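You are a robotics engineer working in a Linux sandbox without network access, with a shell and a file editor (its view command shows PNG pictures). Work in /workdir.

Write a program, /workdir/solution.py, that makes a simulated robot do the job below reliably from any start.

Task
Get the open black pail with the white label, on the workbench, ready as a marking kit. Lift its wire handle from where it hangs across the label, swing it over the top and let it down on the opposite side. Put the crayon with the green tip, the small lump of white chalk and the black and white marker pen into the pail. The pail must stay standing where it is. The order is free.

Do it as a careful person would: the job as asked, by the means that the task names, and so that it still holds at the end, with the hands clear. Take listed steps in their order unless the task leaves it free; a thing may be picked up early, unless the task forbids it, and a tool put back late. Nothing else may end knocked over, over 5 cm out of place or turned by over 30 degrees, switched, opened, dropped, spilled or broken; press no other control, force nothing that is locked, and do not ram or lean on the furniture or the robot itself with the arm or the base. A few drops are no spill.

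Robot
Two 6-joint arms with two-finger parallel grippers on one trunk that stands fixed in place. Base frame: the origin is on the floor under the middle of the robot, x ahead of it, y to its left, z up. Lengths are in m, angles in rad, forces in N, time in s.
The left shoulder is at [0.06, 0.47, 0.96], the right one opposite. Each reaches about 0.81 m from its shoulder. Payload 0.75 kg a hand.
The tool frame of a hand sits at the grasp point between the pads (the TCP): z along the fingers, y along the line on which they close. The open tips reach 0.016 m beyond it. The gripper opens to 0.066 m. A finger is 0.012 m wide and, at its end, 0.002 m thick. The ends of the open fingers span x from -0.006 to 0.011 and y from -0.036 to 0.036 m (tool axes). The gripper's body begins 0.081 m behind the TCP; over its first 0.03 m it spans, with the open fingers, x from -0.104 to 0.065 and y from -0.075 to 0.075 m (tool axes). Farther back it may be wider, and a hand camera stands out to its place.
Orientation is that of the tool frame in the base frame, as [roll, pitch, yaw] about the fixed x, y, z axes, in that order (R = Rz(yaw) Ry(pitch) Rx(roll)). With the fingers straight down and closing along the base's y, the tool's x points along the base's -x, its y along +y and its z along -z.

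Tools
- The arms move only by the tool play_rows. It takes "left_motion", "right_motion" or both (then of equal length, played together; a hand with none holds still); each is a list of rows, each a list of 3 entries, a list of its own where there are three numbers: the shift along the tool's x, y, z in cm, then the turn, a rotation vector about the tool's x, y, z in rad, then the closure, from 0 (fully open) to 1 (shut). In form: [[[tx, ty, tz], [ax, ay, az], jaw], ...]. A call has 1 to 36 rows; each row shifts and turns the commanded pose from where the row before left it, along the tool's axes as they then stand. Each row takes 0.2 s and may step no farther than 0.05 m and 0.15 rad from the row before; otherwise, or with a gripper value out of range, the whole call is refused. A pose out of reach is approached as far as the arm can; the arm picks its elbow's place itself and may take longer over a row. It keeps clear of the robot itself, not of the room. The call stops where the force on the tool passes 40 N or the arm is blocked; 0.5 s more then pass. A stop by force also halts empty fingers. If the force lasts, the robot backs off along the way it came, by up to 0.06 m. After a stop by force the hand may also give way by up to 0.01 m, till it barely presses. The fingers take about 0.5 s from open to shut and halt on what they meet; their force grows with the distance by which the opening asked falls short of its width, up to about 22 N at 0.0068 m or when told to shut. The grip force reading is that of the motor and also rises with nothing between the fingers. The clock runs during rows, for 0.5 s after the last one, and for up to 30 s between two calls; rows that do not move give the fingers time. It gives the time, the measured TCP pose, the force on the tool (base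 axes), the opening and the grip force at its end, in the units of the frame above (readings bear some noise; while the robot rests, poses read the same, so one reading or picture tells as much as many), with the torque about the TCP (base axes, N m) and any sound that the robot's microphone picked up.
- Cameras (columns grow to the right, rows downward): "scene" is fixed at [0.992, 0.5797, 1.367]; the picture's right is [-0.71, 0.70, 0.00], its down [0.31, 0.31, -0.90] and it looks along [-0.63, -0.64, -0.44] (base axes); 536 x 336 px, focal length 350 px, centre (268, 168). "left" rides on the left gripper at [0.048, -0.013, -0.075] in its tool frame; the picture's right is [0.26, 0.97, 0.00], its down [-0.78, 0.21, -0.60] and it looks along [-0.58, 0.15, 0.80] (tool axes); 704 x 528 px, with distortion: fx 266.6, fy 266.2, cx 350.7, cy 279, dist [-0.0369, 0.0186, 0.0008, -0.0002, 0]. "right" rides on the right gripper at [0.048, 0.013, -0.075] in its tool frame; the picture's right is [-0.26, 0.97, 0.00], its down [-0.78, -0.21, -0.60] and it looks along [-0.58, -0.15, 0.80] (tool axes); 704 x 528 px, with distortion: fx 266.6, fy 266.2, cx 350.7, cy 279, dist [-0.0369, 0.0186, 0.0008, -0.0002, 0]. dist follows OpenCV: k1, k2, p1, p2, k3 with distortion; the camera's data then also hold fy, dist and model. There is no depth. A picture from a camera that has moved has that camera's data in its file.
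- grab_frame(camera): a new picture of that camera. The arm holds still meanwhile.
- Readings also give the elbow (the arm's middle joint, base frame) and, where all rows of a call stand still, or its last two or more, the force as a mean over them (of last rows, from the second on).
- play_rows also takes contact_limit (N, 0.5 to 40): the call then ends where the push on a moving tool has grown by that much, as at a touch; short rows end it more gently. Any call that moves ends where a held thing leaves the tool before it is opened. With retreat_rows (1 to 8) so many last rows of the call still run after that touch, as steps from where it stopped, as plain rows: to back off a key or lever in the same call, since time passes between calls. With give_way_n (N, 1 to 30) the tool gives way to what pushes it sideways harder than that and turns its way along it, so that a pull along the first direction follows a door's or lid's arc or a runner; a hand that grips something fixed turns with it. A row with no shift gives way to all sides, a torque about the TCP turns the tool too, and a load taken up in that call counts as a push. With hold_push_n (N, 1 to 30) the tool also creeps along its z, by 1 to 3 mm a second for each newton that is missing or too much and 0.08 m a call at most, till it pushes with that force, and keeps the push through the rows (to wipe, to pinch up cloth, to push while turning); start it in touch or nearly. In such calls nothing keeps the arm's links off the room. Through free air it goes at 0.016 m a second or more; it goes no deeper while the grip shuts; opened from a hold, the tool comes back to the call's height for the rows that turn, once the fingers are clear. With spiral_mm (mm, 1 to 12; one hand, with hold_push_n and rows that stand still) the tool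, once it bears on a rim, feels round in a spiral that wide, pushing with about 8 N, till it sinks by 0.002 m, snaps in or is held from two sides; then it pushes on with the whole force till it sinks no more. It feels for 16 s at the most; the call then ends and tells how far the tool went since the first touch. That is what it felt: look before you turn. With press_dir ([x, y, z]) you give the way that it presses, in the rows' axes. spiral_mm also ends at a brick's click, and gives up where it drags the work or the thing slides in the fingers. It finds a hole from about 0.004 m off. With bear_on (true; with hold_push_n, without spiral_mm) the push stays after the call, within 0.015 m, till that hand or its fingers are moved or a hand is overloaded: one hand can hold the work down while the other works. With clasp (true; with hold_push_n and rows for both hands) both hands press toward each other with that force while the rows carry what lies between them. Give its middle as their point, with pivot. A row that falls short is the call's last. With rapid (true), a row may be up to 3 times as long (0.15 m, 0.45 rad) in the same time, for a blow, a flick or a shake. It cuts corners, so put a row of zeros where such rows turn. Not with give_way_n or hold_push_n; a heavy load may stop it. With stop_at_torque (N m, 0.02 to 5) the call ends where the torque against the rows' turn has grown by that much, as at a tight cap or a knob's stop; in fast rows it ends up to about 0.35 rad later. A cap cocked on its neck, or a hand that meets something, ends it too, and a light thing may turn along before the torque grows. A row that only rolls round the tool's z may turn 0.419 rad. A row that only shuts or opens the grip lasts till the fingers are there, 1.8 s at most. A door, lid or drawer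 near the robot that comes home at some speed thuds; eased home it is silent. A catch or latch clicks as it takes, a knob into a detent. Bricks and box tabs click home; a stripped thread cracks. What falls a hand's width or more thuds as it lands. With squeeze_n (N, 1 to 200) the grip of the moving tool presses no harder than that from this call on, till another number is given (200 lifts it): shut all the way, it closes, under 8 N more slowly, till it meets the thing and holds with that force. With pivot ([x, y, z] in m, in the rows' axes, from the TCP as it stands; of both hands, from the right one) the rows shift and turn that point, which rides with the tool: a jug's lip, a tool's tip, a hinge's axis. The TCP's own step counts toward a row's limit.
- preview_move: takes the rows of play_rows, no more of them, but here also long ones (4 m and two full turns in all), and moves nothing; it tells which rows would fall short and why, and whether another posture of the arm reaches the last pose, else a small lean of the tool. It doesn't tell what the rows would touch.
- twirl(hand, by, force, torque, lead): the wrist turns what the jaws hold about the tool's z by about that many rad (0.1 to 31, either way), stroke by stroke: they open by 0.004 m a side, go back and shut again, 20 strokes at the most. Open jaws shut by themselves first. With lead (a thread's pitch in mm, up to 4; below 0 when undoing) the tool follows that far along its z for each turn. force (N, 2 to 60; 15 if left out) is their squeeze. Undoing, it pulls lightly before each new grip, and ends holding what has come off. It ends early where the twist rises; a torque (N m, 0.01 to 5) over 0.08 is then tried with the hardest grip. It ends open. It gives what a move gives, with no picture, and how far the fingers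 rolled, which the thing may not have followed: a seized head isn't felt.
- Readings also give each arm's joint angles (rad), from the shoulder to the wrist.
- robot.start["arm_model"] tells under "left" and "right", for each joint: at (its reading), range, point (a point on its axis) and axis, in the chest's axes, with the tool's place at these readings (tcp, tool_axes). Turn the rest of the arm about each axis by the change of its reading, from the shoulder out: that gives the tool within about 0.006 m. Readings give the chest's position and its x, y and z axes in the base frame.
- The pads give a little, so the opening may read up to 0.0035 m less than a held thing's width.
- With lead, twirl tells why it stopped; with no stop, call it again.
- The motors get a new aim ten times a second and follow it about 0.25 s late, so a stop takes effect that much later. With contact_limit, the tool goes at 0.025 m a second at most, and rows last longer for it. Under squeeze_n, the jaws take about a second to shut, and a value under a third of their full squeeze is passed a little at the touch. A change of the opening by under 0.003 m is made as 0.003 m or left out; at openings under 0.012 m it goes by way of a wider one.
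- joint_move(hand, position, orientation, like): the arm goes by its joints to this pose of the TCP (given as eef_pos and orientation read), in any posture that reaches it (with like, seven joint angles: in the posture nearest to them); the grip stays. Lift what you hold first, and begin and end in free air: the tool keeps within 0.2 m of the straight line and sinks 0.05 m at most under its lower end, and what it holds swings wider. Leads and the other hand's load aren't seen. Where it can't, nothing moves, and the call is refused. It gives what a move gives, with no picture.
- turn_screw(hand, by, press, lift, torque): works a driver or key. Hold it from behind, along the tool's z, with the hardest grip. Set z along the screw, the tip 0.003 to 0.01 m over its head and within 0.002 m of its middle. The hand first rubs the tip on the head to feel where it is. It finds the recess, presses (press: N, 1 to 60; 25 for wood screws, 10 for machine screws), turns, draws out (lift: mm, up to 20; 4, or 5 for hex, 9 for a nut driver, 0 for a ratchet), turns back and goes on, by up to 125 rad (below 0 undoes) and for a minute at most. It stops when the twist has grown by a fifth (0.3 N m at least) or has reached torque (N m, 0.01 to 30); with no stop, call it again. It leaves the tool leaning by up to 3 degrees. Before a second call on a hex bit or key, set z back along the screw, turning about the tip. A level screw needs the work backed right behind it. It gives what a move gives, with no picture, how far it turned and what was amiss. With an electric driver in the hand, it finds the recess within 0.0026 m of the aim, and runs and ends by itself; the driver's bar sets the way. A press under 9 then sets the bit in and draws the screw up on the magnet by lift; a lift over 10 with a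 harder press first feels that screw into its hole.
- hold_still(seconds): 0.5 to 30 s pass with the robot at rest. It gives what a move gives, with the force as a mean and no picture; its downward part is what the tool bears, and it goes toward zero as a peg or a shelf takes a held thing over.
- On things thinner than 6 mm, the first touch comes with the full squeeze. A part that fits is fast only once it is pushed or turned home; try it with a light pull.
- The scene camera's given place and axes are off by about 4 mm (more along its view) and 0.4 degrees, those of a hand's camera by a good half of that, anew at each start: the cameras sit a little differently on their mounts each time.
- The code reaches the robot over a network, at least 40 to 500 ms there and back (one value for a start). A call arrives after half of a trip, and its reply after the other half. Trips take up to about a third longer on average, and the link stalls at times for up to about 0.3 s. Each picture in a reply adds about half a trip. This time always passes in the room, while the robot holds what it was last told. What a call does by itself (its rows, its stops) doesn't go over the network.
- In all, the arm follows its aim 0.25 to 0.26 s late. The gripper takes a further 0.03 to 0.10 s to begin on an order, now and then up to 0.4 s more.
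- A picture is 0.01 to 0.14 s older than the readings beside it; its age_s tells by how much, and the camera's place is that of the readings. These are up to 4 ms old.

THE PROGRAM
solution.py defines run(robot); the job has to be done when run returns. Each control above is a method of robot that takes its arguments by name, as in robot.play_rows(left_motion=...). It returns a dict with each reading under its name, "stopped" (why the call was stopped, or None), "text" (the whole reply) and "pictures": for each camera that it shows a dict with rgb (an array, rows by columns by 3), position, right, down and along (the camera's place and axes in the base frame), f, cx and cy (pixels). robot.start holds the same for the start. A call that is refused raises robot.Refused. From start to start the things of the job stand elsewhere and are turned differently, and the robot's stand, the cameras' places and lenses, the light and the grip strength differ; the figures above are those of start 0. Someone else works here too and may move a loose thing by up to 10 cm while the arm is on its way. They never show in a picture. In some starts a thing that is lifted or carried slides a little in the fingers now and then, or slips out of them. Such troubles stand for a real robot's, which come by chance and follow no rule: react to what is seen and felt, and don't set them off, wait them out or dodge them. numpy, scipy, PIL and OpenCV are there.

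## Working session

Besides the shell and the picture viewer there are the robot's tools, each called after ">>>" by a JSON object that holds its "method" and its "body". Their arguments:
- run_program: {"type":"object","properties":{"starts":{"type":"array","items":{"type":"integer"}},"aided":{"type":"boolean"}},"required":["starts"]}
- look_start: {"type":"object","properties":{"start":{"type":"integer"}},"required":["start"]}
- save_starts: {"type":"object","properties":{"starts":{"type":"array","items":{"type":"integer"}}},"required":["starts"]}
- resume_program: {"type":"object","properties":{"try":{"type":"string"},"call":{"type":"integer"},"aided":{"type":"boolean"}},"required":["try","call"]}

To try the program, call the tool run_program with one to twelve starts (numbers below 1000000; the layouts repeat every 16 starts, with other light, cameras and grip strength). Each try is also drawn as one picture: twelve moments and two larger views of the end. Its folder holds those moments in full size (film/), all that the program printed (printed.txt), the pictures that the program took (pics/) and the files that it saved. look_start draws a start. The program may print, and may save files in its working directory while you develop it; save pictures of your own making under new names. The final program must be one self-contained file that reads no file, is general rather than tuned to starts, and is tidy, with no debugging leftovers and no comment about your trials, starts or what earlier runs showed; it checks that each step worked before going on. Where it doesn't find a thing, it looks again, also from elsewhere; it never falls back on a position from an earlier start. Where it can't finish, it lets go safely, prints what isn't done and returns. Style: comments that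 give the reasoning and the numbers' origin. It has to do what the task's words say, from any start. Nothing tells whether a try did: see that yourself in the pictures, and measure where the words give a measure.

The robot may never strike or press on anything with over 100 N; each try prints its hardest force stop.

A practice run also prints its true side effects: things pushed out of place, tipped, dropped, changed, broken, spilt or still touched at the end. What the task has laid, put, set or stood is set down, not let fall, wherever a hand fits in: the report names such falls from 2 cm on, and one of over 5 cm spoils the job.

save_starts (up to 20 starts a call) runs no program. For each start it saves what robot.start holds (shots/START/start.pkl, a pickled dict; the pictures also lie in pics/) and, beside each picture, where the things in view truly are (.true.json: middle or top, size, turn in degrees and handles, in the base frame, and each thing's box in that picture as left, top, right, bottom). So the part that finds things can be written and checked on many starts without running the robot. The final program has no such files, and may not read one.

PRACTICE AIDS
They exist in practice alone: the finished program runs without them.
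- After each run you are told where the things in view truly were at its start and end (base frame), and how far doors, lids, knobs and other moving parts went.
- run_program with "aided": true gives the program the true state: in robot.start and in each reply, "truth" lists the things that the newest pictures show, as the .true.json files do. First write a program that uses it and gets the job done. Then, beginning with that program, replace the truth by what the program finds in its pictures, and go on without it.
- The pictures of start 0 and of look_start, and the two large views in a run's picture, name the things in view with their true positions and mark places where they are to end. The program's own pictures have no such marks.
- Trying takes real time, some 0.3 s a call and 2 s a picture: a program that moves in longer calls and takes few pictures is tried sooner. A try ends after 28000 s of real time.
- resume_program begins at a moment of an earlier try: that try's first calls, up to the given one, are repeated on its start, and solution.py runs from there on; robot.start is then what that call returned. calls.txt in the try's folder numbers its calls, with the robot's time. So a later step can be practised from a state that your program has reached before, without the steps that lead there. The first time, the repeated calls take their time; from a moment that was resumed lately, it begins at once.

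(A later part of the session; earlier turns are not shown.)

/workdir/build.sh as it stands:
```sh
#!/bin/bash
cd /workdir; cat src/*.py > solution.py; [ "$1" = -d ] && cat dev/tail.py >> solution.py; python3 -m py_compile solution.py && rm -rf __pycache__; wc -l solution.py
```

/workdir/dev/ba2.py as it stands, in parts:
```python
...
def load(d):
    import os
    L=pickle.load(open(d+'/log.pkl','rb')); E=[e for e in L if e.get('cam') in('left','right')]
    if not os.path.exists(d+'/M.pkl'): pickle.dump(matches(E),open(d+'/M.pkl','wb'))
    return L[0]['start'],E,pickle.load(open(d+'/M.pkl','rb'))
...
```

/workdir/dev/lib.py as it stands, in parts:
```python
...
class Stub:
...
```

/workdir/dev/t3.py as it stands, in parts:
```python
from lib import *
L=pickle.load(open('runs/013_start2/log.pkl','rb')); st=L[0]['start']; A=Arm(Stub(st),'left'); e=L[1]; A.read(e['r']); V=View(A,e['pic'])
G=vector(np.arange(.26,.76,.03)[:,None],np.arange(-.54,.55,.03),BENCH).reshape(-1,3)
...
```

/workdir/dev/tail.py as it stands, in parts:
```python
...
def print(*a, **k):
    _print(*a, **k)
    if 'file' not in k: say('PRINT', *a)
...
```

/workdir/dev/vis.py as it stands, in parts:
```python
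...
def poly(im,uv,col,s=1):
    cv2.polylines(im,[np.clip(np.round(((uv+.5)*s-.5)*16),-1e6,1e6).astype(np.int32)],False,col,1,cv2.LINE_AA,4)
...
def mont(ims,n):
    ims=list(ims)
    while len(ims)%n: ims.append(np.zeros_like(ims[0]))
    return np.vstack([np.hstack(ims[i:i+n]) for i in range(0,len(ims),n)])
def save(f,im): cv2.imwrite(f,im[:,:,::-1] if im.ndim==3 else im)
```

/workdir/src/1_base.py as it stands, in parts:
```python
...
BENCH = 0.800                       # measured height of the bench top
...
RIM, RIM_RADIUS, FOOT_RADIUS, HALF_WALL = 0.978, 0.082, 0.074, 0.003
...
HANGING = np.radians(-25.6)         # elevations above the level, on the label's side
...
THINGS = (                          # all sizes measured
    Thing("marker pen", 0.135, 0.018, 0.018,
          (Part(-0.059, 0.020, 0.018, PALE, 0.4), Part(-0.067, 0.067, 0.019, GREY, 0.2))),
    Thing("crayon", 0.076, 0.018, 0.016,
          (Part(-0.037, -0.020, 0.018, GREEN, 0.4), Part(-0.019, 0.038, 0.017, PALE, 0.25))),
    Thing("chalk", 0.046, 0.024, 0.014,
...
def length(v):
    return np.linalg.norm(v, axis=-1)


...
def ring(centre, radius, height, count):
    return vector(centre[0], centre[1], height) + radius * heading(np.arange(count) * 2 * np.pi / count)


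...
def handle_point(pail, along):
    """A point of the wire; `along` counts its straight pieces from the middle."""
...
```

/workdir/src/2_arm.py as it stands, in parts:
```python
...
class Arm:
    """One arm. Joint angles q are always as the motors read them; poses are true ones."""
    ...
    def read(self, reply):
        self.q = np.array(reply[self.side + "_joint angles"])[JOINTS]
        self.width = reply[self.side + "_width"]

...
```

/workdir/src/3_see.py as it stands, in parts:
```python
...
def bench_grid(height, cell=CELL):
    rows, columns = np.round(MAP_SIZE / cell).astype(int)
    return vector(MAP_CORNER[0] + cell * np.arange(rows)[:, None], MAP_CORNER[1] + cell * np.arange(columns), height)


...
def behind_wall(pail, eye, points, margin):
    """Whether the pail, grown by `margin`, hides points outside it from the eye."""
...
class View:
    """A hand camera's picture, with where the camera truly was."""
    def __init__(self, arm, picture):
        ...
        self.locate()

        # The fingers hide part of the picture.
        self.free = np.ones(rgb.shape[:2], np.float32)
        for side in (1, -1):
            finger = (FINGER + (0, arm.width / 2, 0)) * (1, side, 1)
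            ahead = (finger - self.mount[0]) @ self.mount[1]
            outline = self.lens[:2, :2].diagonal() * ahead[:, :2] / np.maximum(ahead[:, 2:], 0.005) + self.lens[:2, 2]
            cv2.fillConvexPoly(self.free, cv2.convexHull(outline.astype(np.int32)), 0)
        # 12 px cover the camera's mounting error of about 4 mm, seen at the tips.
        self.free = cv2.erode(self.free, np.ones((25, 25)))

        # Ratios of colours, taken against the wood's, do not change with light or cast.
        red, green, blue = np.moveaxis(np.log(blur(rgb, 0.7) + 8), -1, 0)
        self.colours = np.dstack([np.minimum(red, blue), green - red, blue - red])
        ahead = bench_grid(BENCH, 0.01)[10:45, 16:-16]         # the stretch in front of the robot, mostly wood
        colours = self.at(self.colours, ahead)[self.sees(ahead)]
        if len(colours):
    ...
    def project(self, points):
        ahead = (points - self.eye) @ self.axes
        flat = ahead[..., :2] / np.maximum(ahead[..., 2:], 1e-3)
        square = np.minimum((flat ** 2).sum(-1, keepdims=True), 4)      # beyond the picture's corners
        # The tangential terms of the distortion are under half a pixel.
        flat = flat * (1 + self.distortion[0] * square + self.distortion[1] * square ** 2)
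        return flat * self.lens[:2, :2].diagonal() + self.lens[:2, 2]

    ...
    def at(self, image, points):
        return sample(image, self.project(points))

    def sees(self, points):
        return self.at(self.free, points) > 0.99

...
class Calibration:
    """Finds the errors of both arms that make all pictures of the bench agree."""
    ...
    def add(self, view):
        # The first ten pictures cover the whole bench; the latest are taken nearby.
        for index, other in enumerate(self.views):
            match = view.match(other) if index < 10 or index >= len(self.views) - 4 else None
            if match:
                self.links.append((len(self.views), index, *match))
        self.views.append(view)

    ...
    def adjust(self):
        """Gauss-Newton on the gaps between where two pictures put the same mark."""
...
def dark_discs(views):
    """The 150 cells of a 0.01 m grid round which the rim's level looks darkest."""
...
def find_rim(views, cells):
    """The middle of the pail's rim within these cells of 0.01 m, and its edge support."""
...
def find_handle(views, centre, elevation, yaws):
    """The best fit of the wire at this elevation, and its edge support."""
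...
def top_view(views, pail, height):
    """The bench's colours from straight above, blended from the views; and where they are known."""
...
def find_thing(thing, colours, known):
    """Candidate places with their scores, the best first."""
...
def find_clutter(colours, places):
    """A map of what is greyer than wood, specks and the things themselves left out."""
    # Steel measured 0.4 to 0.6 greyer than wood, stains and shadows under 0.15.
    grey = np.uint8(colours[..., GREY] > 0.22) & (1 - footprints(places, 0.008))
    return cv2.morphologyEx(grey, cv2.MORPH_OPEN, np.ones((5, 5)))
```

```bash
cd /workdir && cat src/5_job.py dev/tail.py dev/lib.py
```

```text
# ---------------------------------------------------------------- the job

PARKED = np.array([0, -0.3, 1.6, 0, 1.6, 0])    # high above the arm's own side, out of the other's way

# TCP place and downward() angles in degrees for the left hand; the right mirrors them.
# Together they show all of the bench within reach past a pail anywhere in its middle, and
# their wrists differ enough to tell the joints' errors apart.
SURVEY = ((0.32, 0.33, 1.09, -105, -15, 5), (0.27, 0.05, 1.13, -20, 15, 0), (0.46, 0.34, 1.09, 5, 30, 20),
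          (0.44, 0.31, 1.20, 95, -45, -10), (0.38, 0.35, 1.17, 15, 5, 30))

# Least scores, each midway between what the real thing and anything else measured.
RIM_SEEN, WIRE_SEEN, THING_SEEN = 0.3, 0.25, 0.68

THING_SQUEEZE = 12      # N; ample for things of some 20 g, and far from crushing chalk
WIRE_SQUEEZE = 4        # N; lifts the handle, yet lets the wire turn between the pads


class Job:
    def __init__(self, robot):
        self.robot = robot
        self.arms = [Arm(robot, "left"), Arm(robot, "right")]
        self.calibration = Calibration(self.arms)
        self.pail, self.clutter, self.places = None, None, {}
        self.views = []             # those of the latest survey
        self.stowed = set()

    def world(self, without=None, **options):
        places = {thing: place for thing, place in self.places.items() if thing is not without}
        return World(self.pail, self.clutter, places, **options)

    # ---- moving and looking

    def park(self, arm):
        if np.abs(arm.q - PARKED).max() > 0.1:
            arm.follow(route(self.world(), arm, PARKED))

    def go(self, arm, q, load=NO_LOAD):
        for other in self.arms:
            if other is not arm:
                self.park(other)
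        arm.follow(route(self.world(), arm, q, load))

    def look(self, arm):
        view = View(arm, self.robot.grab_frame(camera=arm.side)["pictures"][arm.side])
        self.calibration.add(view)
        return view

    def survey(self):
        """Photograph the bench, and find the pail, its handle, the things and the clutter."""
        views = []
        for arm in self.arms:
            arm.grip(0)             # shut fingers hide the least
            for x, y, z, *angles in SURVEY:
                left = 1 if arm.side == "left" else -1
                q = arm.solve(np.array([x, left * y, z]), downward(*np.radians(angles) * (left, 1, left)))
                if self.calibration.support(arm) >= 3 or self.views:
                    # What an earlier survey missed may show from elsewhere: turn and lift the hand a little.
                    q += RANDOM.uniform([-0.1, -0.1, 0, 0, -0.1, -0.3], [0.1, 0, 0, 0, 0.1, 0.3]) * bool(self.views)
                self.go(arm, q)
                views.append(self.look(arm))
        self.views = views
        self.calibration.adjust()
        if min(self.calibration.support(arm) for arm in self.arms) < 3:
            raise Setback("too few pictures match to calibrate the arms")
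        pail = self.find_pail(views)
        colours, known = top_view(views, pail, BENCH + 0.012)
        found = {thing: find_thing(thing, colours, known) for thing in THINGS}
        self.places = {thing: best[0][1] for thing, best in found.items() if best and best[0][0] > THING_SEEN}
        self.pail, self.clutter = pail, find_clutter(colours, self.places)
        self.stowed -= set(self.places)

    def find_pail(self, views):
        centre, support = find_rim(views, dark_discs(views))
        if support < RIM_SEEN:
            raise Setback("the pail is not to be seen")
        # The handle falls by its weight, so it lies at one of its two stops.
        if self.pail is None:
            fits = [find_handle(views, centre, HANGING, np.radians(np.arange(0, 360, 2)))]
        else:
            yaws = self.pail.yaw + np.radians(np.arange(-30, 31, 2))
            fits = [find_handle(views, centre, elevation, yaws) for elevation in (HANGING, SWUNG)]
        pail, support = max(fits, key=lambda fit: fit[1])
        if support < WIRE_SEEN:
            raise Setback("the handle is not to be seen")
        return pail

    # ---- the things

    def approach(self, thing):
        """Hover over a thing and see that it still lies there. Returns the plan for taking it."""
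        for _ in range(3):
            place, world = self.places[thing], self.world(without=thing)
            shape = partial(grasp_moves, thing, place)
            grasp = min((plan(world, arm, shape, *GRASP_RANGE) for arm in self.arms), key=lambda found: found.cost)
            if grasp.cost > COST_LIMIT:
                raise Setback(f"no hand can get at the {thing.name}")
            grasp.arm.grip(OPEN)
            self.go(grasp.arm, carry_out(grasp, shape)[0][0])
            view = self.look(grasp.arm)
            self.calibration.adjust()
            found = find_thing(thing, *top_view([view], self.pail, BENCH + 0.012))
            # Where the thing is expected, less of it in view will do.
            found = [seen for score, seen in found
                     if score > THING_SEEN - 0.2 * (length(np.subtract(seen, place)[:2]) < 0.015)]
            if not found:
                raise Setback(f"the {thing.name} is no longer where it was")
            swivel = (found[0].yaw - place.yaw + np.pi / 2) % np.pi - np.pi / 2
            self.places[thing] = found[0]._replace(yaw=place.yaw + swivel)
            if length(np.subtract(found[0], place)[:2]) < 0.015 and abs(swivel) < 0.25:
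                # Close enough to go on from here, with the same grasp touched up.
                low, high = np.array(GRASP_RANGE)
                slack = np.array([0.1, 0.1, 0.1, 0.3, 0.004])
                low[0], high[0] = -np.inf, np.inf
                grasp = plan(world, grasp.arm, partial(grasp_moves, thing, self.places[thing]),
                             np.maximum(grasp.choice - slack, low), np.minimum(grasp.choice + slack, high))
                if grasp.cost < COST_LIMIT:
                    return grasp
        raise Setback(f"the {thing.name} does not stay where it is seen")

    def plan_drop(self, arm, load, opening):
        drop = plan(self.world(hollow=True), arm, partial(drop_moves, self.pail, load, opening), *DROP_RANGE)
        if drop.cost > COST_LIMIT:
            raise Setback(f"the {arm.side} hand cannot get over the pail")
        return drop

    def stow(self, thing):
        if thing not in self.places:
            raise Setback(f"the {thing.name} is not to be seen")
        grasp = self.approach(thing)
        arm = grasp.arm
        way_down, moves = carry_out(grasp, partial(grasp_moves, thing, self.places[thing], steps=8))
        opening = moves.opening.item()
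        load = Load(moves.load.points[0, 0], thing.width / 2)
        drop = self.plan_drop(arm, load, opening)       # nothing is taken up that cannot be delivered

        arm.grip(opening)
        arm.follow(way_down)
        if length(arm.pose(arm.q)[0] - moves.p[0, -1]) > 0.010:
            raise Setback(f"the fingers met something over the {thing.name}")
        arm.settle(way_down[-1])
        arm.grip(0, squeeze_n=THING_SQUEEZE)
        self.check_held(arm, thing)
        del self.places[thing]
        arm.follow(way_down[::-1])
        self.check_held(arm, thing)
        self.deliver(thing, drop, load, opening)

    def check_held(self, arm, thing):
        if not 0.6 * thing.height < arm.width < min(thing.length + 0.005, OPEN - 0.005):
            raise Setback(f"the {thing.name} is not between the fingers")

    def deliver(self, thing, drop, load, opening):
        arm = drop.arm
        for _ in range(3):
            self.go(arm, carry_out(drop, partial(drop_moves, self.pail, load, opening))[0][0], load)
            self.check_held(arm, thing)
            view = self.look(arm)
            self.calibration.adjust()
            cells = self.pail[:2] + np.mgrid[-11:12, -11:12].reshape(2, -1).T * 0.01
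            centre, support = find_rim([view], cells)
            shift = length(centre - self.pail[:2])
            if support > RIM_SEEN / 2 or True:
                break
        way_in, _ = carry_out(drop, partial(drop_moves, self.pail, load, opening, steps=8))
        arm.follow(way_in)
        self.check_held(arm, thing)
        arm.grip(opening)
        arm.follow(way_in[::-1])
        self.stowed.add(thing)

    # ---- the handle

    def swing(self):
        world = self.world(handle=False)
        swing, flip = min(((plan(world, arm, partial(swing_moves, self.pail, flip), *SWING_RANGE), flip)
                           for arm in self.arms for flip in (0, 1)), key=lambda option: option[0].cost)
        if swing.cost > COST_LIMIT:
            raise Setback("no hand can swing the handle")
        arm = swing.arm
        arm.grip(PINCH_OPENING)
        self.go(arm, carry_out(swing, partial(swing_moves, self.pail, flip))[0][0])
        view = self.look(arm)
        self.calibration.adjust()
        self.pail = self.find_pail(self.views + [view])

        # 5 degrees, 0.01 m, a row.
        path, _ = carry_out(swing, partial(swing_moves, self.pail, flip, steps=(6, 35, 4)))
        way_in, arc, way_out = path[:7], path[7:41], path[41:]
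        arm.follow(way_in)
        # Rising a step first makes the lower finger meet the wire first, which is free to go up.
        arm.follow(arc[:1])
        arm.grip(0, squeeze_n=WIRE_SQUEEZE)
        if not 0.0012 < arm.width < 0.008:
            raise Setback("the wire is not between the fingers")
        arm.follow(arc[1:-2])
        # The fingers part over the last steps, so that the handle sinks onto its stop unforced.
        arm.follow(arc[-2:], np.array([0.016, PINCH_OPENING]))
        arm.follow(way_out)

    # ---- all together

    def let_go(self, arm):
        """Open the fingers where they are and draw them back the way they point."""
        if np.abs(arm.q - PARKED).max() > 0.1:
            arm.grip(min(arm.width + 0.02, OPEN))
            p, R = arm.pose(arm.q)
            way_out = arm.solve(p - np.linspace(0.01, 0.06, 6)[:, None] * R[:, 2], R)
            if posture_cost(arm, way_out) < COST_LIMIT:
                arm.follow(way_out)
            self.park(arm)
        arm.jump(PARKED)

    def attempt(self, step, *arguments):
        try:
            step(*arguments)
            return True
        except (Setback, self.robot.Refused) as setback:
            print("Setback:", setback)
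            for arm in self.arms:
                self.let_go(arm)
            return False

    def run(self):
        for arm in self.arms:
            arm.jump(PARKED)
        for _ in range(10):
            if not self.attempt(self.survey):
                continue
            missing = [thing for thing in THINGS if thing not in self.stowed]
            if missing:
                for thing in missing:
                    if not self.attempt(self.stow, thing):
                        break
            elif self.pail.handle != SWUNG:
                self.attempt(self.swing)
            else:
                break
        for arm in self.arms:
            self.park(arm)


def run(robot):
    Job(robot).run()


# ======================= development log (not part of the final program)
import pickle, time, traceback
np.set_printoptions(suppress=True, linewidth=200, precision=3)
_OUT = open('out.txt', 'w'); _LOG = []; _T = {}; _J = []; _CLK = [0]
def say(*a): print('%5.0f' % _CLK[0], *a, file=_OUT, flush=True)
def _mm(v): return (np.asarray(v) * 1e3).round(1)
def _wrap(name, after, cls=None):
    f = getattr(cls, name) if cls else globals()[name]
    def g(*a, **k):
        r = f(*a, **k); after(r, *a, **k); return r
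    if cls: setattr(cls, name, g)
    else: globals()[name] = g
def _true(key):
    return next((t for n, t in _T.items() if key in n), None)
class _Robot:
    def __init__(s, r): s.r, s.start, s.Refused, s.n = r, r.start, r.Refused, 0
    def __getattr__(s, name):
        def f(**k):
            r = getattr(s.r, name)(**k); s.n += 1; _CLK[0] = r.get('clock', _CLK[0])
            for t in r.get('truth') or []: _T[t['name']] = t
            if name == 'grab_frame':
                arm = _J[0].arms[k['camera'] == 'right']
                pic = dict(r['pictures'][k['camera']]); pic['rgb'] = np.asarray(pic['rgb'], np.uint8)
                _LOG.append(dict(side=arm.side, q=arm.q.copy(), width=arm.width, pic=pic, truth=dict(_T), caller=[f.name for f in traceback.extract_stack()[-5:-1]], call=s.n))
            if r.get('stopped'): say('STOP call', s.n, r['stopped'][:90])
            if 'heard' in r.get('text', ''): say('heard', r['text'].split('heard')[1][:30].replace('\n', ' '))
            return r
        return f
def _a_rim(r, views, cells):
    t = _true('primer pail'); say('rim n=%d' % len(views), '%.2f' % r[1], 'vs truth', t and _mm(r[0] - t['centre'][:2]), 'vs last', _J[0].pail and _mm(r[0] - _J[0].pail[:2]))
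def _a_handle(r, views, centre, el, yaws):
    t = _true('wire handle'); say('wire el=%.0f %.2f' % (np.degrees(el), r[1]), _mm(r[0][:2] - centre), t and 'dyaw %.1f now %s' % (np.degrees((r[0].yaw - np.arctan2(t['axis'][0], -t['axis'][1]) + np.pi) % (2 * np.pi) - np.pi), t['now']))
def _a_thing(r, thing, *a):
    t = _true(thing.name); say('thing', thing.name[:6], [(round(float(s), 2), *([_mm(np.array(p[:2]) - t['centre'][:2]).round().tolist()] if t else [])) for s, p in r[:3]], t and r and 'dyaw %.0f' % ((np.degrees(r[0][1].yaw) - t['yaw'] + 90) % 180 - 90))
def _a_plan(r, world, arm, shape, *a, **k):
    if r.cost < 60: say('plan', shape.func.__name__[:5], arm.side[0], '%.1f' % r.cost, r.choice.round(2))
def _a_follow(r, arm, path, *a):
    who = traceback.extract_stack()[-3].name
    if who not in ('go', 'park'):
        (p, R), (g, G) = arm.pose(arm.q), arm.pose(path[-1])
        say('  follow', who, 'call', arm.robot.n, 'miss', _mm(p - g), '%.1fdeg' % np.degrees(Rotation.from_matrix(R.T @ G).magnitude()), 'w %.4f' % arm.width)
def _a_grip(r, arm, o, **k):
    if k: say('  grip %.4f' % arm.width)
def _a_survey(r, job): say('survey', [job.calibration.support(a) for a in job.arms], *[np.degrees(a.errors[:6]).round(1) for a in job.arms], *[_mm(a.errors[12:15]) for a in job.arms], 'call', job.robot.n)
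_wrap('find_rim', _a_rim); _wrap('find_handle', _a_handle); _wrap('find_thing', _a_thing); _wrap('plan', _a_plan)
_wrap('follow', _a_follow, Arm); _wrap('grip', _a_grip, Arm); _wrap('survey', _a_survey, Job)
_print = print
def print(*a, **k):
    _print(*a, **k)
    if 'file' not in k: say('PRINT', *a)
def run(robot):
    t0 = time.time()
    for t in robot.start.get('truth') or []: _T[t['name']] = t
    _J.append(Job(_Robot(robot)))
    try: _J[0].run()
    except BaseException: say(traceback.format_exc()); raise
    finally:
        say('real %.0f s' % (time.time() - t0))
        pickle.dump(dict(start={k: v for k, v in robot.start.items() if k != 'pictures'}, looks=_LOG), open('log.pkl', 'wb'))
import glob,pickle,time,sys,os
sys.path.insert(0,'/workdir/dev')
exec(''.join(open(f).read() for f in sorted(glob.glob('/workdir/src/*.py'))))
from vis import mont,save,poly
np.set_printoptions(suppress=True,linewidth=220,precision=3)
class Stub:
    def __init__(s,st): s.start=st
def truth_of(T):
    T={t['name']:t for t in T}; h=T['wire handle of the pail']; P={}
    for th in THINGS:
        t=[t for n,t in T.items() if th.name in n]
        if t: P[th.name]=Place(*t[0]['centre'][:2],np.radians(t[0]['yaw']))
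    return Pail(*h['pivot'][:2],np.arctan2(h['axis'][0],-h['axis'][1]),HANGING),P
def wrap(a,p=2*np.pi): return (a+p/2)%p-p/2
```

```bash
cd /workdir && ./build.sh -d && cat dev/vis.py
```

```text
1215 solution.py
import numpy as np,cv2,pickle
from scipy.spatial.transform import Rotation as Rot
def cam(pic):
    R=Rot.from_matrix(np.array([pic['right'],pic['down'],pic['along']]).T).as_matrix()
    K=np.array([[pic['f'],0,pic['cx']],[0,pic.get('fy',pic['f']),pic['cy']],[0,0,1.]])
    return np.array(pic['position'],float),R,K,np.array(pic.get('dist',np.zeros(5)),float)
def proj(c,X):
    p,R,K,D=c; Y=(np.atleast_2d(X)-p)@R; x=Y[:,:2]/np.maximum(Y[:,2:],1e-3); r2=(x**2).sum(1,keepdims=True)
    xd=x*(1+D[0]*r2+D[1]*r2**2)+np.c_[2*D[2]*x[:,0]*x[:,1]+D[3]*(r2[:,0]+2*x[:,0]**2),D[2]*(r2[:,0]+2*x[:,1]**2)+2*D[3]*x[:,0]*x[:,1]]
    return xd*[K[0,0],K[1,1]]+K[:2,2]
def rays(c,uv):
    p,R,K,D=c; x=cv2.undistortPoints(np.asarray(uv,float).reshape(-1,1,2),K,D).reshape(-1,2)
    return np.c_[x,np.ones(len(x))]@R.T
def onplane(c,uv,z):
    d=rays(c,uv); return c[0]+d*((z-c[0][2])/d[:,2:])
def circ(c,r,z,n=90):
    t=np.linspace(0,2*np.pi,n); return np.c_[c[0]+r*np.cos(t),c[1]+r*np.sin(t),np.full(n,z)]
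def poly(im,uv,col,s=1):
    cv2.polylines(im,[np.clip(np.round(((uv+.5)*s-.5)*16),-1e6,1e6).astype(np.int32)],False,col,1,cv2.LINE_AA,4)
def box(t,z=None):
    c=np.array(t['centre']);a=np.radians(t['yaw']);u=np.array([np.cos(a),np.sin(a),0]);v=np.array([-u[1],u[0],0])
    return np.array([c+i*u*t['size'][0]/2+j*v*t['size'][1]/2 for i,j in[(1,1),(1,-1),(-1,-1),(-1,1),(1,1)]])
def mont(ims,n):
    ims=list(ims)
    while len(ims)%n: ims.append(np.zeros_like(ims[0]))
    return np.vstack([np.hstack(ims[i:i+n]) for i in range(0,len(ims),n)])
def save(f,im): cv2.imwrite(f,im[:,:,::-1] if im.ndim==3 else im)
```

>>> {"method": "run_program", "body": {"starts": [2], "aided": true}}

```text
start 2: the program ran to its end; ended at 345 s after 125 calls; force stops 0; side effects: none; picture: runs/016_start2/film.png
truly, at the start (base frame, m): wire handle of the pail middle [0.412, 0.022, 0.919], turned to -0.0 degrees (shut 0.0, open 170.0); marking crayon middle [0.532, -0.122, 0.808], turned 1.0 degrees; primer pail middle [0.47, 0.045, 0.889], turned 48.0 degrees; lump of chalk middle [0.504, -0.181, 0.807], turned -137.0 degrees; marker pen middle [0.54, 0.29, 0.809], turned 8.0 degrees
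truly, at the end (base frame, m): wire handle of the pail middle [0.516, 0.067, 0.99], turned to 170.0 degrees (shut 0.0, open 170.0); primer pail middle [0.464, 0.045, 0.889], turned 50.0 degrees; vice jaw middle [0.385, -0.7, 0.87], slid to -0.0 (shut 0.0, open 0.08); vice screw bar middle [0.31, -0.7, 0.846], turned to -0.0 degrees (shut 0.0, open 200.0)
truly, parts that move: wire handle of the pail turns from 0 (shut) to 170 (open) degrees: -0 at the start, -0 to 170 on the way, 170 at the end; vice jaw slides from 0 (shut) to 80 (open) mm: -0 at the start, -0 to -0 on the way, -0 at the end; vice screw bar turns from 0 (shut) to 200 (open) degrees: -0 at the start, -0 to -0 on the way, -0 at the end; left bench drawer slides from 0 (shut) to 330 (open) mm: 0 at the start, 0 to 0 on the way, 0 at the end; right bench drawer slides from 0 (shut) to 330 (open) mm: 0 at the start, 0 to 0 on the way, 0 at the end
```

```bash
cd /workdir && cat runs/016_start2/out.txt && ls runs/016_start2 runs/016_start2/film
```

```text
   59 rim n=10 0.60 vs truth [ 2.8 -1. ] vs last None
   59 wire el=-26 0.48 [-2.  -1.1] dyaw -0.3 now -0.0
   59 thing marker [(0.89, [4.0, 1.0]), (0.89, [4.0, 1.0]), (0.34, [-233.0, 339.0])] dyaw -1
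   59 thing crayon [(0.81, [-0.0, -1.0]), (0.28, [-47.0, -540.0]), (0.27, [-145.0, -454.0])] dyaw 1
   59 thing chalk [(0.87, [-0.0, -2.0]), (0.5, [-2.0, 463.0]), (0.49, [161.0, 102.0])] dyaw -4
   59 survey [5, 5] [ 1.2  0.8 -0.5 -4.2 -0.5 -2.4] [ 0.3  0.  -0.2 -1.6 -0.  -0.3] [ 2.4 -0.2 -3.9] [ 2.5  0.2 -2.4] call 25
   59 plan grasp l 0.0 [ 3.14 -0.    0.    0.    0.02]
   72 thing marker [(0.87, [1.0, 1.0]), (0.87, [1.0, 1.0]), (0.26, [-67.0, -57.0])] dyaw -0
   72 plan grasp l 0.0 [ 3.14  0.    0.   -0.    0.02]
   72 plan drop_ l 6.2 [ 1.77 -0.69 -0.16 -0.01 -0.   -0.01  0.28]
   78   follow stow call 31 miss [ 1.5  3.4 -2.2] 0.5deg w 0.0538
   79   follow settle call 32 miss [ 1.4  2.3 -2. ] 0.1deg w 0.0541
   80   follow settle call 33 miss [ 0.7  0.6 -0.5] 0.2deg w 0.0541
   84   grip 0.0161
   87   follow stow call 35 miss [ 1.1 -0.5  2.3] 0.3deg w 0.0161
   98 rim n=1 0.27 vs truth [ 2.2 -2.5] vs last [ 1.4 -0.4]
  102   follow deliver call 39 miss [-1.6  1.5  0.1] 0.4deg w 0.0161
  103 heard : thud
  106   follow deliver call 41 miss [-3.2  0.4 -0.2] 0.7deg w 0.0541
  106 plan grasp r 1.1 [ 0.11  0.13 -0.08  0.6   0.02]
  117 thing crayon [(0.93, [1.0, -1.0]), (0.24, [346.0, 176.0]), (0.19, [226.0, 50.0])] dyaw -0
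  117 plan grasp r 1.2 [ 0.09  0.12 -0.1   0.6   0.02]
  117 plan drop_ r 5.5 [ 0.93  0.64  0.14  0.01 -0.02 -0.02  0.43]
  122   follow stow call 47 miss [-0.3  1.4 -1.7] 0.4deg w 0.0580
  126   grip 0.0174
  129   follow stow call 49 miss [ 0.6 -1.2  0.6] 0.2deg w 0.0174
  133 rim n=1 0.22 vs truth [ 3.9 -1.8] vs last [3.1 0.3]
  137   follow deliver call 52 miss [ 0.1 -0.1 -0.4] 0.2deg w 0.0174
  138 heard : thud
  141   follow deliver call 54 miss [-1.1  0.8  1.3] 0.5deg w 0.0575
  141 plan grasp r 0.0 [-0.   -0.    0.   -0.01  0.02]
  147 thing chalk [(0.93, [-0.0, -1.0]), (0.57, [174.0, 128.0]), (0.45, [166.0, 95.0])] dyaw 1
  147 plan grasp r 0.0 [-0.   -0.    0.    0.    0.02]
  147 plan drop_ r 6.0 [-2.23 -0.69 -0.24  0.02 -0.01 -0.01  0.2 ]
  153   follow stow call 59 miss [ 1.4 -1.2 -1.1] 0.1deg w 0.0601
  157   grip 0.0224
  160   follow stow call 61 miss [ 0.6  2.3 -1.3] 0.5deg w 0.0221
  168 rim n=1 0.28 vs truth [2.3 0.7] vs last [1.4 2.8]
  171   follow deliver call 64 miss [-0.5  3.1  2.8] 0.6deg w 0.0221
  176   follow deliver call 66 miss [0.4 0.8 0.9] 0.4deg w 0.0603
  248 rim n=10 0.64 vs truth [ 1.6 -0.2] vs last [0.7 1.9]
  248 wire el=-26 0.49 [-2.   0.6] dyaw 2.1 now -0.0
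  248 wire el=144 0.22 [-0.8 -2. ] dyaw -30.8 now -0.0
  248 thing marker [(0.42, [168.0, 621.0]), (0.34, [245.0, -406.0]), (0.34, [224.0, 630.0])] dyaw -27
  248 thing crayon [(0.32, [18.0, -685.0]), (0.25, [-132.0, -551.0]), (0.22, [-247.0, -307.0])] dyaw 3
  248 thing chalk [(0.53, [266.0, -572.0]), (0.43, [311.0, 76.0]), (0.43, [140.0, 573.0])] dyaw 87
  248 survey [12, 14] [ 1.3  0.7 -0.4 -4.1 -0.6 -2.3] [ 0.4  0.1 -0.3 -1.6 -0.1 -0.3] [ 2.4  0.1 -4.4] [ 2.   0.2 -2.6] call 91
  248 plan swing l 3.9 [-0.57  1.18  0.81  0.89  0.01 -0.13 -0.18]
  248 plan swing l 4.4 [-1.89  1.49  0.72  0.67  0.18  0.06 -0.06]
  248 plan swing r 11.5 [2.13 1.62 0.14 0.39 0.8  0.56 0.43]
  248 plan swing r 10.0 [ 0.42  0.46  1.21  0.94 -0.22 -0.    0.37]
  267 rim n=11 0.61 vs truth [ 1.4 -0. ] vs last [ 1.8 -0.4]
  267 wire el=-26 0.52 [-2.   0.6] dyaw 2.2 now -0.0
  267 wire el=144 0.22 [-0.5 -2. ] dyaw -31.0 now -0.0
  271   follow swing call 96 miss [-1.8 -0.3 -0. ] 0.3deg w 0.0260
  272   follow swing call 97 miss [-0.5 -1.7 -3. ] 0.6deg w 0.0260
  275   grip 0.0034
  282   follow swing call 99 miss [ 2.1 -0.6  0.2] 0.5deg w 0.0034
  284   follow swing call 100 miss [-0.2 -0.2 -0.1] 0.5deg w 0.0265
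  286   follow swing call 101 miss [-1.2 -2.1  0.7] 0.4deg w 0.0265
  339 rim n=10 0.60 vs truth [ 2.  -0.7] vs last [-3.4 -1.3]
  339 wire el=-26 0.03 [-2. -2.] dyaw 23.3 now 170.0
  339 wire el=144 0.51 [1.9 0.5] dyaw -2.0 now 170.0
  339 thing marker [(0.45, [191.0, 612.0]), (0.41, [-87.0, 616.0]), (0.37, [399.0, 53.0])] dyaw -54
  339 thing crayon [(0.28, [19.0, -677.0]), (0.23, [264.0, 301.0]), (0.22, [-138.0, -568.0])] dyaw -8
  339 thing chalk [(0.54, [150.0, 82.0]), (0.49, [147.0, -142.0]), (0.45, [146.0, 591.0])] dyaw -65
  339 survey [17, 19] [ 1.3  0.8 -0.4 -4.2 -0.6 -2.3] [ 0.4  0.2 -0.3 -1.6 -0.1 -0.3] [ 2.6  0.3 -4.4] [ 2.1  0.3 -2.7] call 124
  345 real 386 s
runs/016_start2:
calls.txt
film
film.png
log.pkl
out.txt
pics
printed.txt
solution.py

runs/016_start2/film:
00_0s.png
01_16s.png
02_40s.png
03_65s.png
04_84s.png
05_108s.png
06_141s.png
07_171s.png
08_217s.png
09_258s.png
10_307s.png
11_345s.png
```

View /workdir/runs/016_start2/film.png

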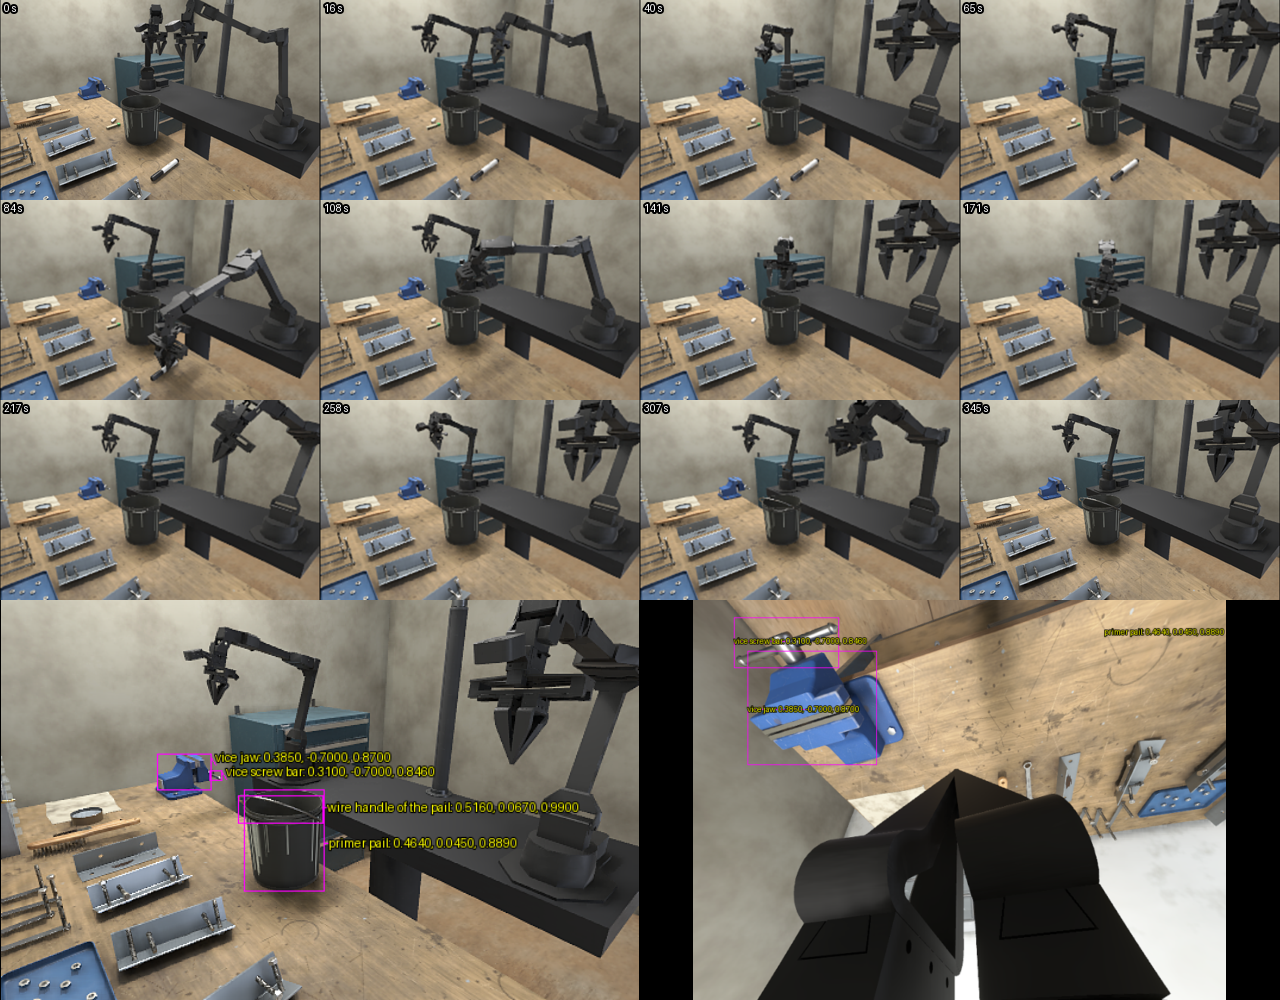

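```bash
cd /workdir
cat > dev/replay.py <<'E'
# rebuild the views of a run from its log.pkl
exec(open('/workdir/dev/lib.py').read())
def replay(folder,upto=None,adjust=True):
    L=pickle.load(open(folder+'/log.pkl','rb')); st=L['start']
    arms=[Arm(Stub(st),'left'),Arm(Stub(st),'right')]; cal=Calibration(arms); V=[]
    for i,l in enumerate(L['looks'][:upto]):
        a=arms[l['side']=='right']; a.q=l['q']; a.width=l['width']
        v=View(a,l['pic']); v.rgb=l['pic']['rgb']; v.log=l; cal.add(v); V.append(v)
        if i==9: cal.adjust()
    cal.adjust(); return arms,cal,V
def draw(v,pail=None):
    im=v.rgb.copy(); im[(v.free<.5)&(cv2.dilate(v.free,np.ones((3,3)))>.5)]=(255,0,255)
    if pail:
        c=ring(pail[:2],RIM_RADIUS,RIM,60); poly(im,v.project(np.r_[c,c[:1]]),(0,255,0))
        poly(im,v.project(handle_point(pail,np.linspace(-6,6,13))),(255,0,0))
    return im
E
cat > dev/v1.py <<'E'
exec(open('/workdir/dev/replay.py').read())
arms,cal,V=replay(sys.argv[1],27)
S=V[16:26]; c,s=find_rim(S,dark_discs(S)); pail,_=find_handle(S,c,HANGING,np.radians(np.arange(0,360,2)))
print([v.log['caller'][-2] for v in V])
save('m.png',mont([cv2.resize(draw(v,pail),None,fx=.45,fy=.45,interpolation=cv2.INTER_AREA) for v in V[:10]],5))
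save('m2.png',mont([cv2.resize(draw(v,pail),None,fx=.7,fy=.7,interpolation=cv2.INTER_AREA) for v in V[10:16]],3))
save('m_z.png',draw(V[26],pail))
E
python3 dev/v1.py runs/016_start2
```

```text
['survey', 'survey', 'survey', 'survey', 'survey', 'survey', 'survey', 'survey', 'survey', 'survey', 'approach', 'deliver', 'approach', 'deliver', 'approach', 'deliver', 'survey', 'survey', 'survey', 'survey', 'survey', 'survey', 'survey', 'survey', 'survey', 'survey', 'swing']
```

View /workdir/m.png

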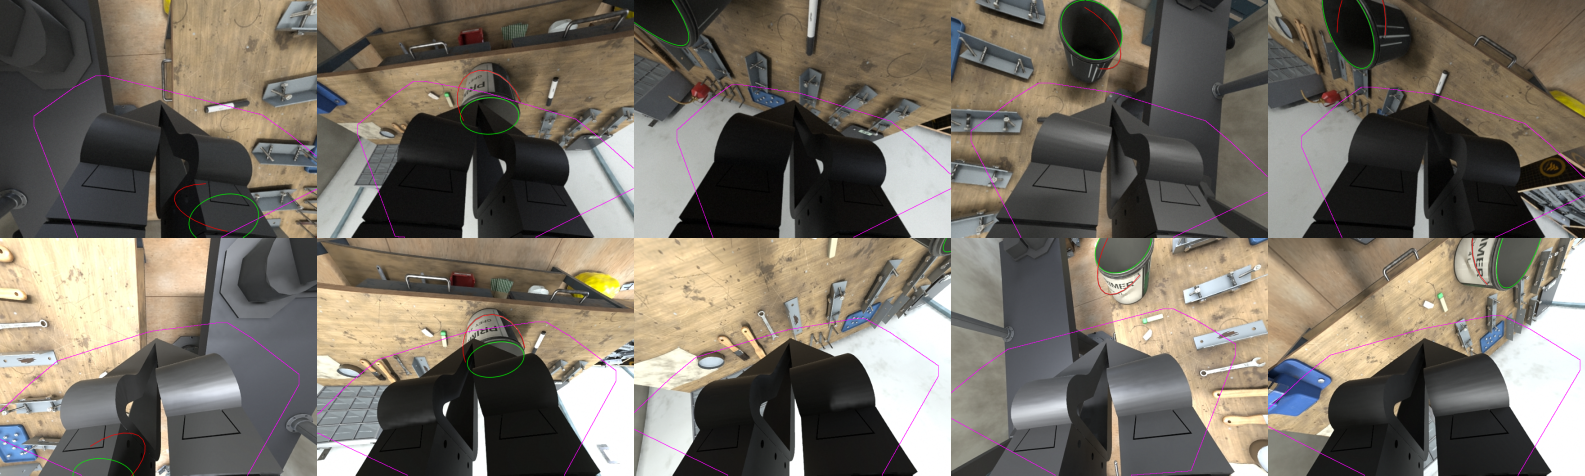

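View /workdir/m2.png

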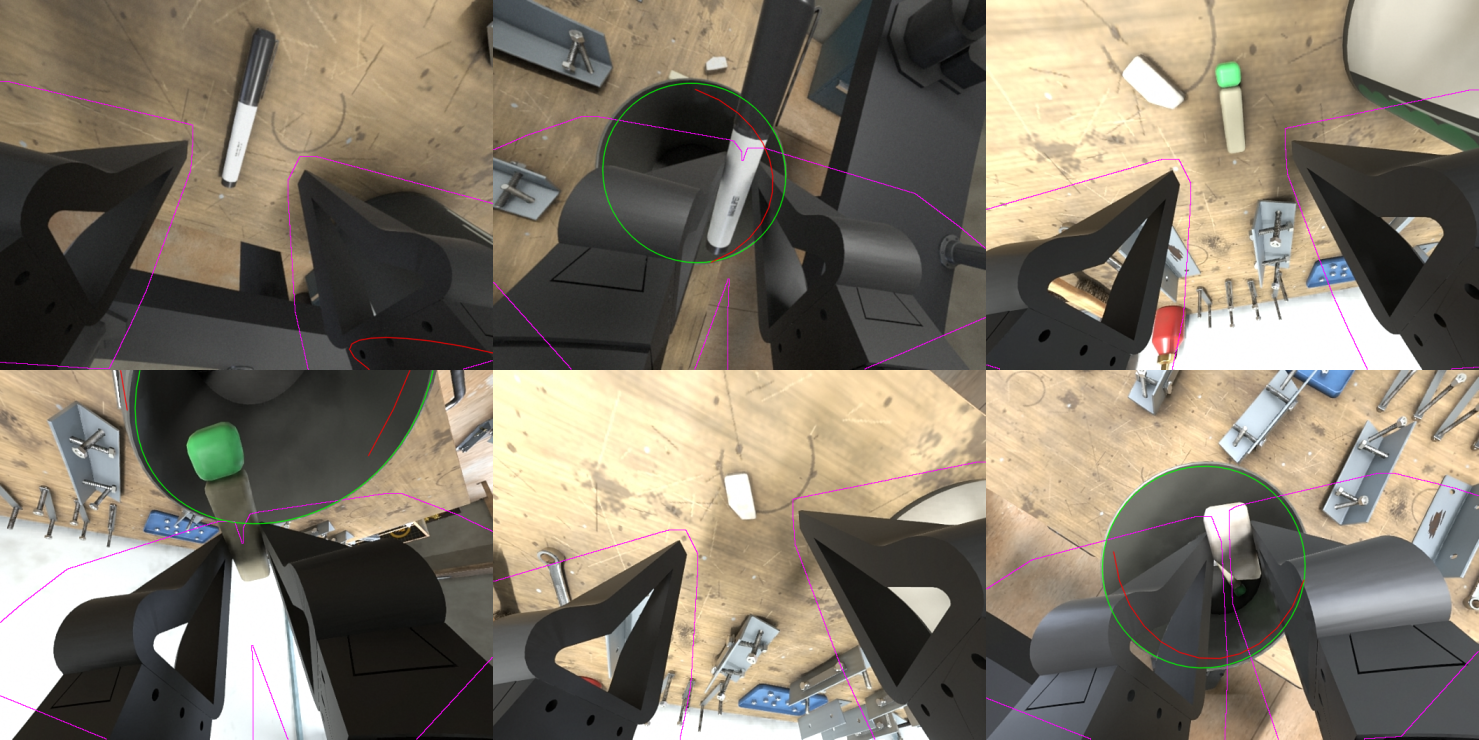

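View /workdir/m_z.png

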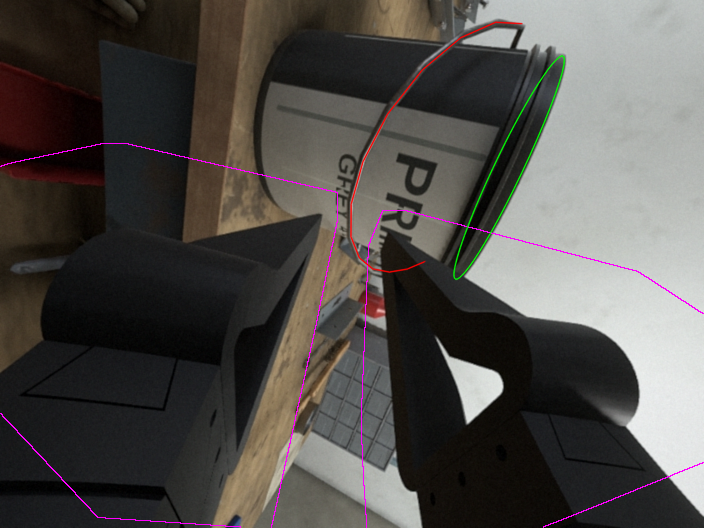

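```bash
cd /workdir && python3 - <<'E'
s=open('src/3_see.py').read()
s=s.replace("""            cv2.fillConvexPoly(self.free, cv2.convexHull(outline.astype(np.int32)), 0)
""","""            root = (side + 1) / 2 * rgb.shape[1], rgb.shape[0]      # each comes out of a lower corner
            cv2.fillConvexPoly(self.free, cv2.convexHull(np.int32([*outline, root])), 0)
""")
open('src/3_see.py','w').write(s)
E
cat > dev/v2.py <<'E'
exec(open('/workdir/dev/replay.py').read())
arms,cal,V=replay(sys.argv[1],10)
S=V[:10]; c,s=find_rim(S,dark_discs(S)); pail,_=find_handle(S,c,HANGING,np.radians(np.arange(0,360,2)))
g=bench_grid(BENCH+.012); n=0; tot=0;W=0
for v in S:
    seen=v.sees(g)&~behind_wall(pail,v.eye,g,.003); n=n+seen*(length(g-v.eye)<.6)
    w=seen*length(g-v.eye)**-4; tot=tot+w[...,None]*v.at(v.rgb,g); W=W+w
im=(tot/np.maximum(W,1e-9)[...,None]).astype(np.uint8)
col,known=top_view(S,pail,BENCH+.012)
pl={t:find_thing(t,col,known)[0][1] for t in THINGS}
cl=find_clutter(col,pl); im2=im.copy(); im2[cl>0]=(255,0,0)
cov=cv2.applyColorMap((np.minimum(n,5)*50).astype(np.uint8),cv2.COLORMAP_JET)[...,::-1]
save('m.png',mont([x[::-1,::-1] for x in (im,im2,cov)],2))
E
python3 dev/v2.py runs/016_start2
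```

```text
(no output)
```

View /workdir/m.png

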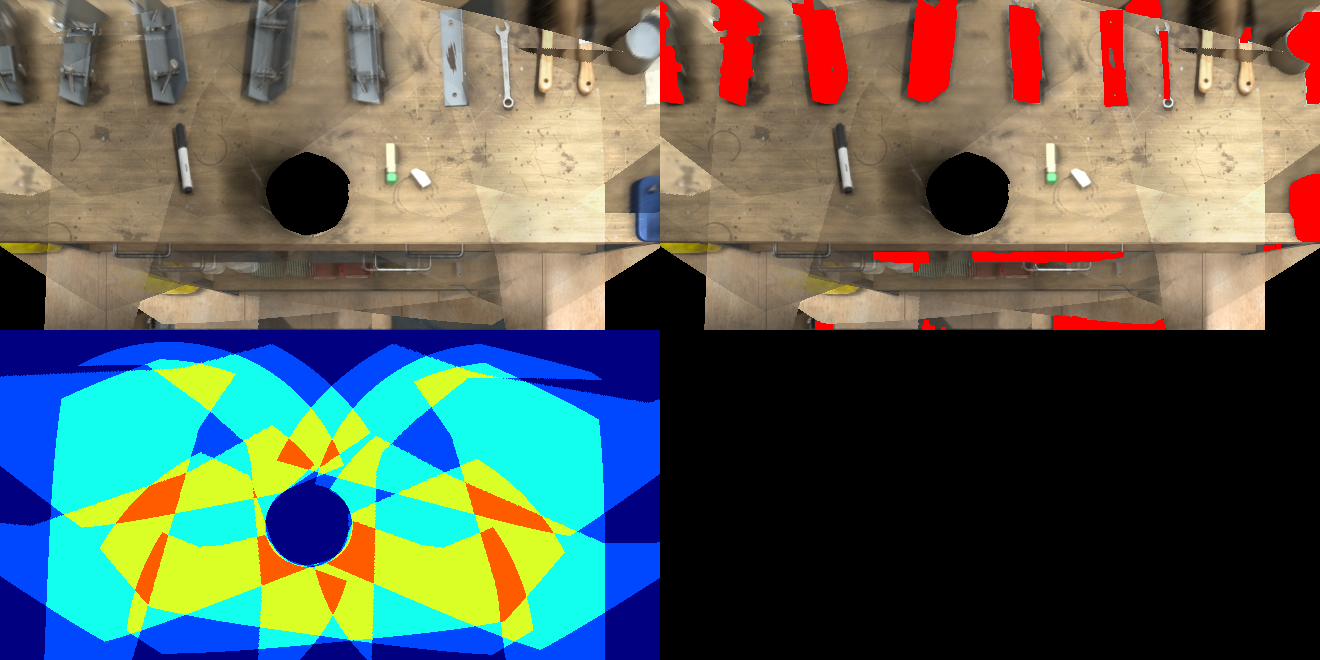

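```bash
cd /workdir && python3 - <<'E'
import json,glob,numpy as np
for s in range(16):
    T={}
    for f in glob.glob(f'shots/{s}/pics/*.true.json'):
        d=json.load(open(f)); d=d if isinstance(d,list) else d.get('things',d)
        for t in d: T[t['name']]=t
    print(s,' | '.join('%s %s'%(n.split()[-1][:6],np.round(t['centre'][:2],3).tolist()) for n,t in sorted(T.items()) if any(k in n for k in('jaw','primer','chalk','crayon','marker'))))
E
```

```text
0 chalk [0.461, -0.313] | pen [0.478, 0.253] | crayon [0.663, -0.221] | pail [0.522, 0.074]
1 chalk [0.609, -0.062] | pen [0.56, 0.377] | crayon [0.565, -0.264] | pail [0.444, 0.131] | jaw [0.385, -0.65]
2 chalk [0.504, -0.181] | pen [0.54, 0.29] | crayon [0.532, -0.122] | pail [0.47, 0.045]
3 chalk [0.595, -0.172] | pen [0.58, 0.36] | crayon [0.578, -0.256] | pail [0.457, -0.004]
4 chalk [0.365, -0.259] | pen [0.505, 0.382] | crayon [0.498, -0.152] | pail [0.441, 0.06] | jaw [0.335, -0.65]
5 chalk [0.386, -0.301] | pen [0.472, 0.318] | crayon [0.524, -0.307] | pail [0.416, -0.035]
6 chalk [0.307, -0.156] | pen [0.369, 0.348] | crayon [0.471, -0.272] | pail [0.393, 0.052]
7 chalk [0.506, -0.173] | pen [0.548, 0.428] | crayon [0.446, -0.265] | pail [0.446, -0.002]
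8 chalk [0.392, -0.021] | pen [0.503, 0.372] | crayon [0.456, -0.265] | pail [0.433, 0.139] | jaw [0.335, -0.65]
9 chalk [0.496, -0.17] | pen [0.539, 0.149] | crayon [0.56, -0.292] | pail [0.501, -0.039]
10 chalk [0.477, -0.262] | pen [0.551, 0.262] | crayon [0.482, -0.104] | pail [0.54, 0.082]
11 chalk [0.469, -0.278] | pen [0.526, 0.357] | crayon [0.449, -0.184] | pail [0.466, -0.002]
12 chalk [0.541, -0.081] | pen [0.503, 0.323] | crayon [0.441, -0.292] | pail [0.434, 0.093] | jaw [0.335, -0.7]
13 chalk [0.526, -0.149] | pen [0.56, 0.271] | crayon [0.591, -0.323] | pail [0.495, 0.013]
14 chalk [0.482, -0.161] | pen [0.534, 0.194] | crayon [0.538, -0.351] | pail [0.391, 0.03]
15 chalk [0.5, -0.319] | pen [0.558, 0.2] | crayon [0.554, -0.215] | pail [0.528, 0.076]
```

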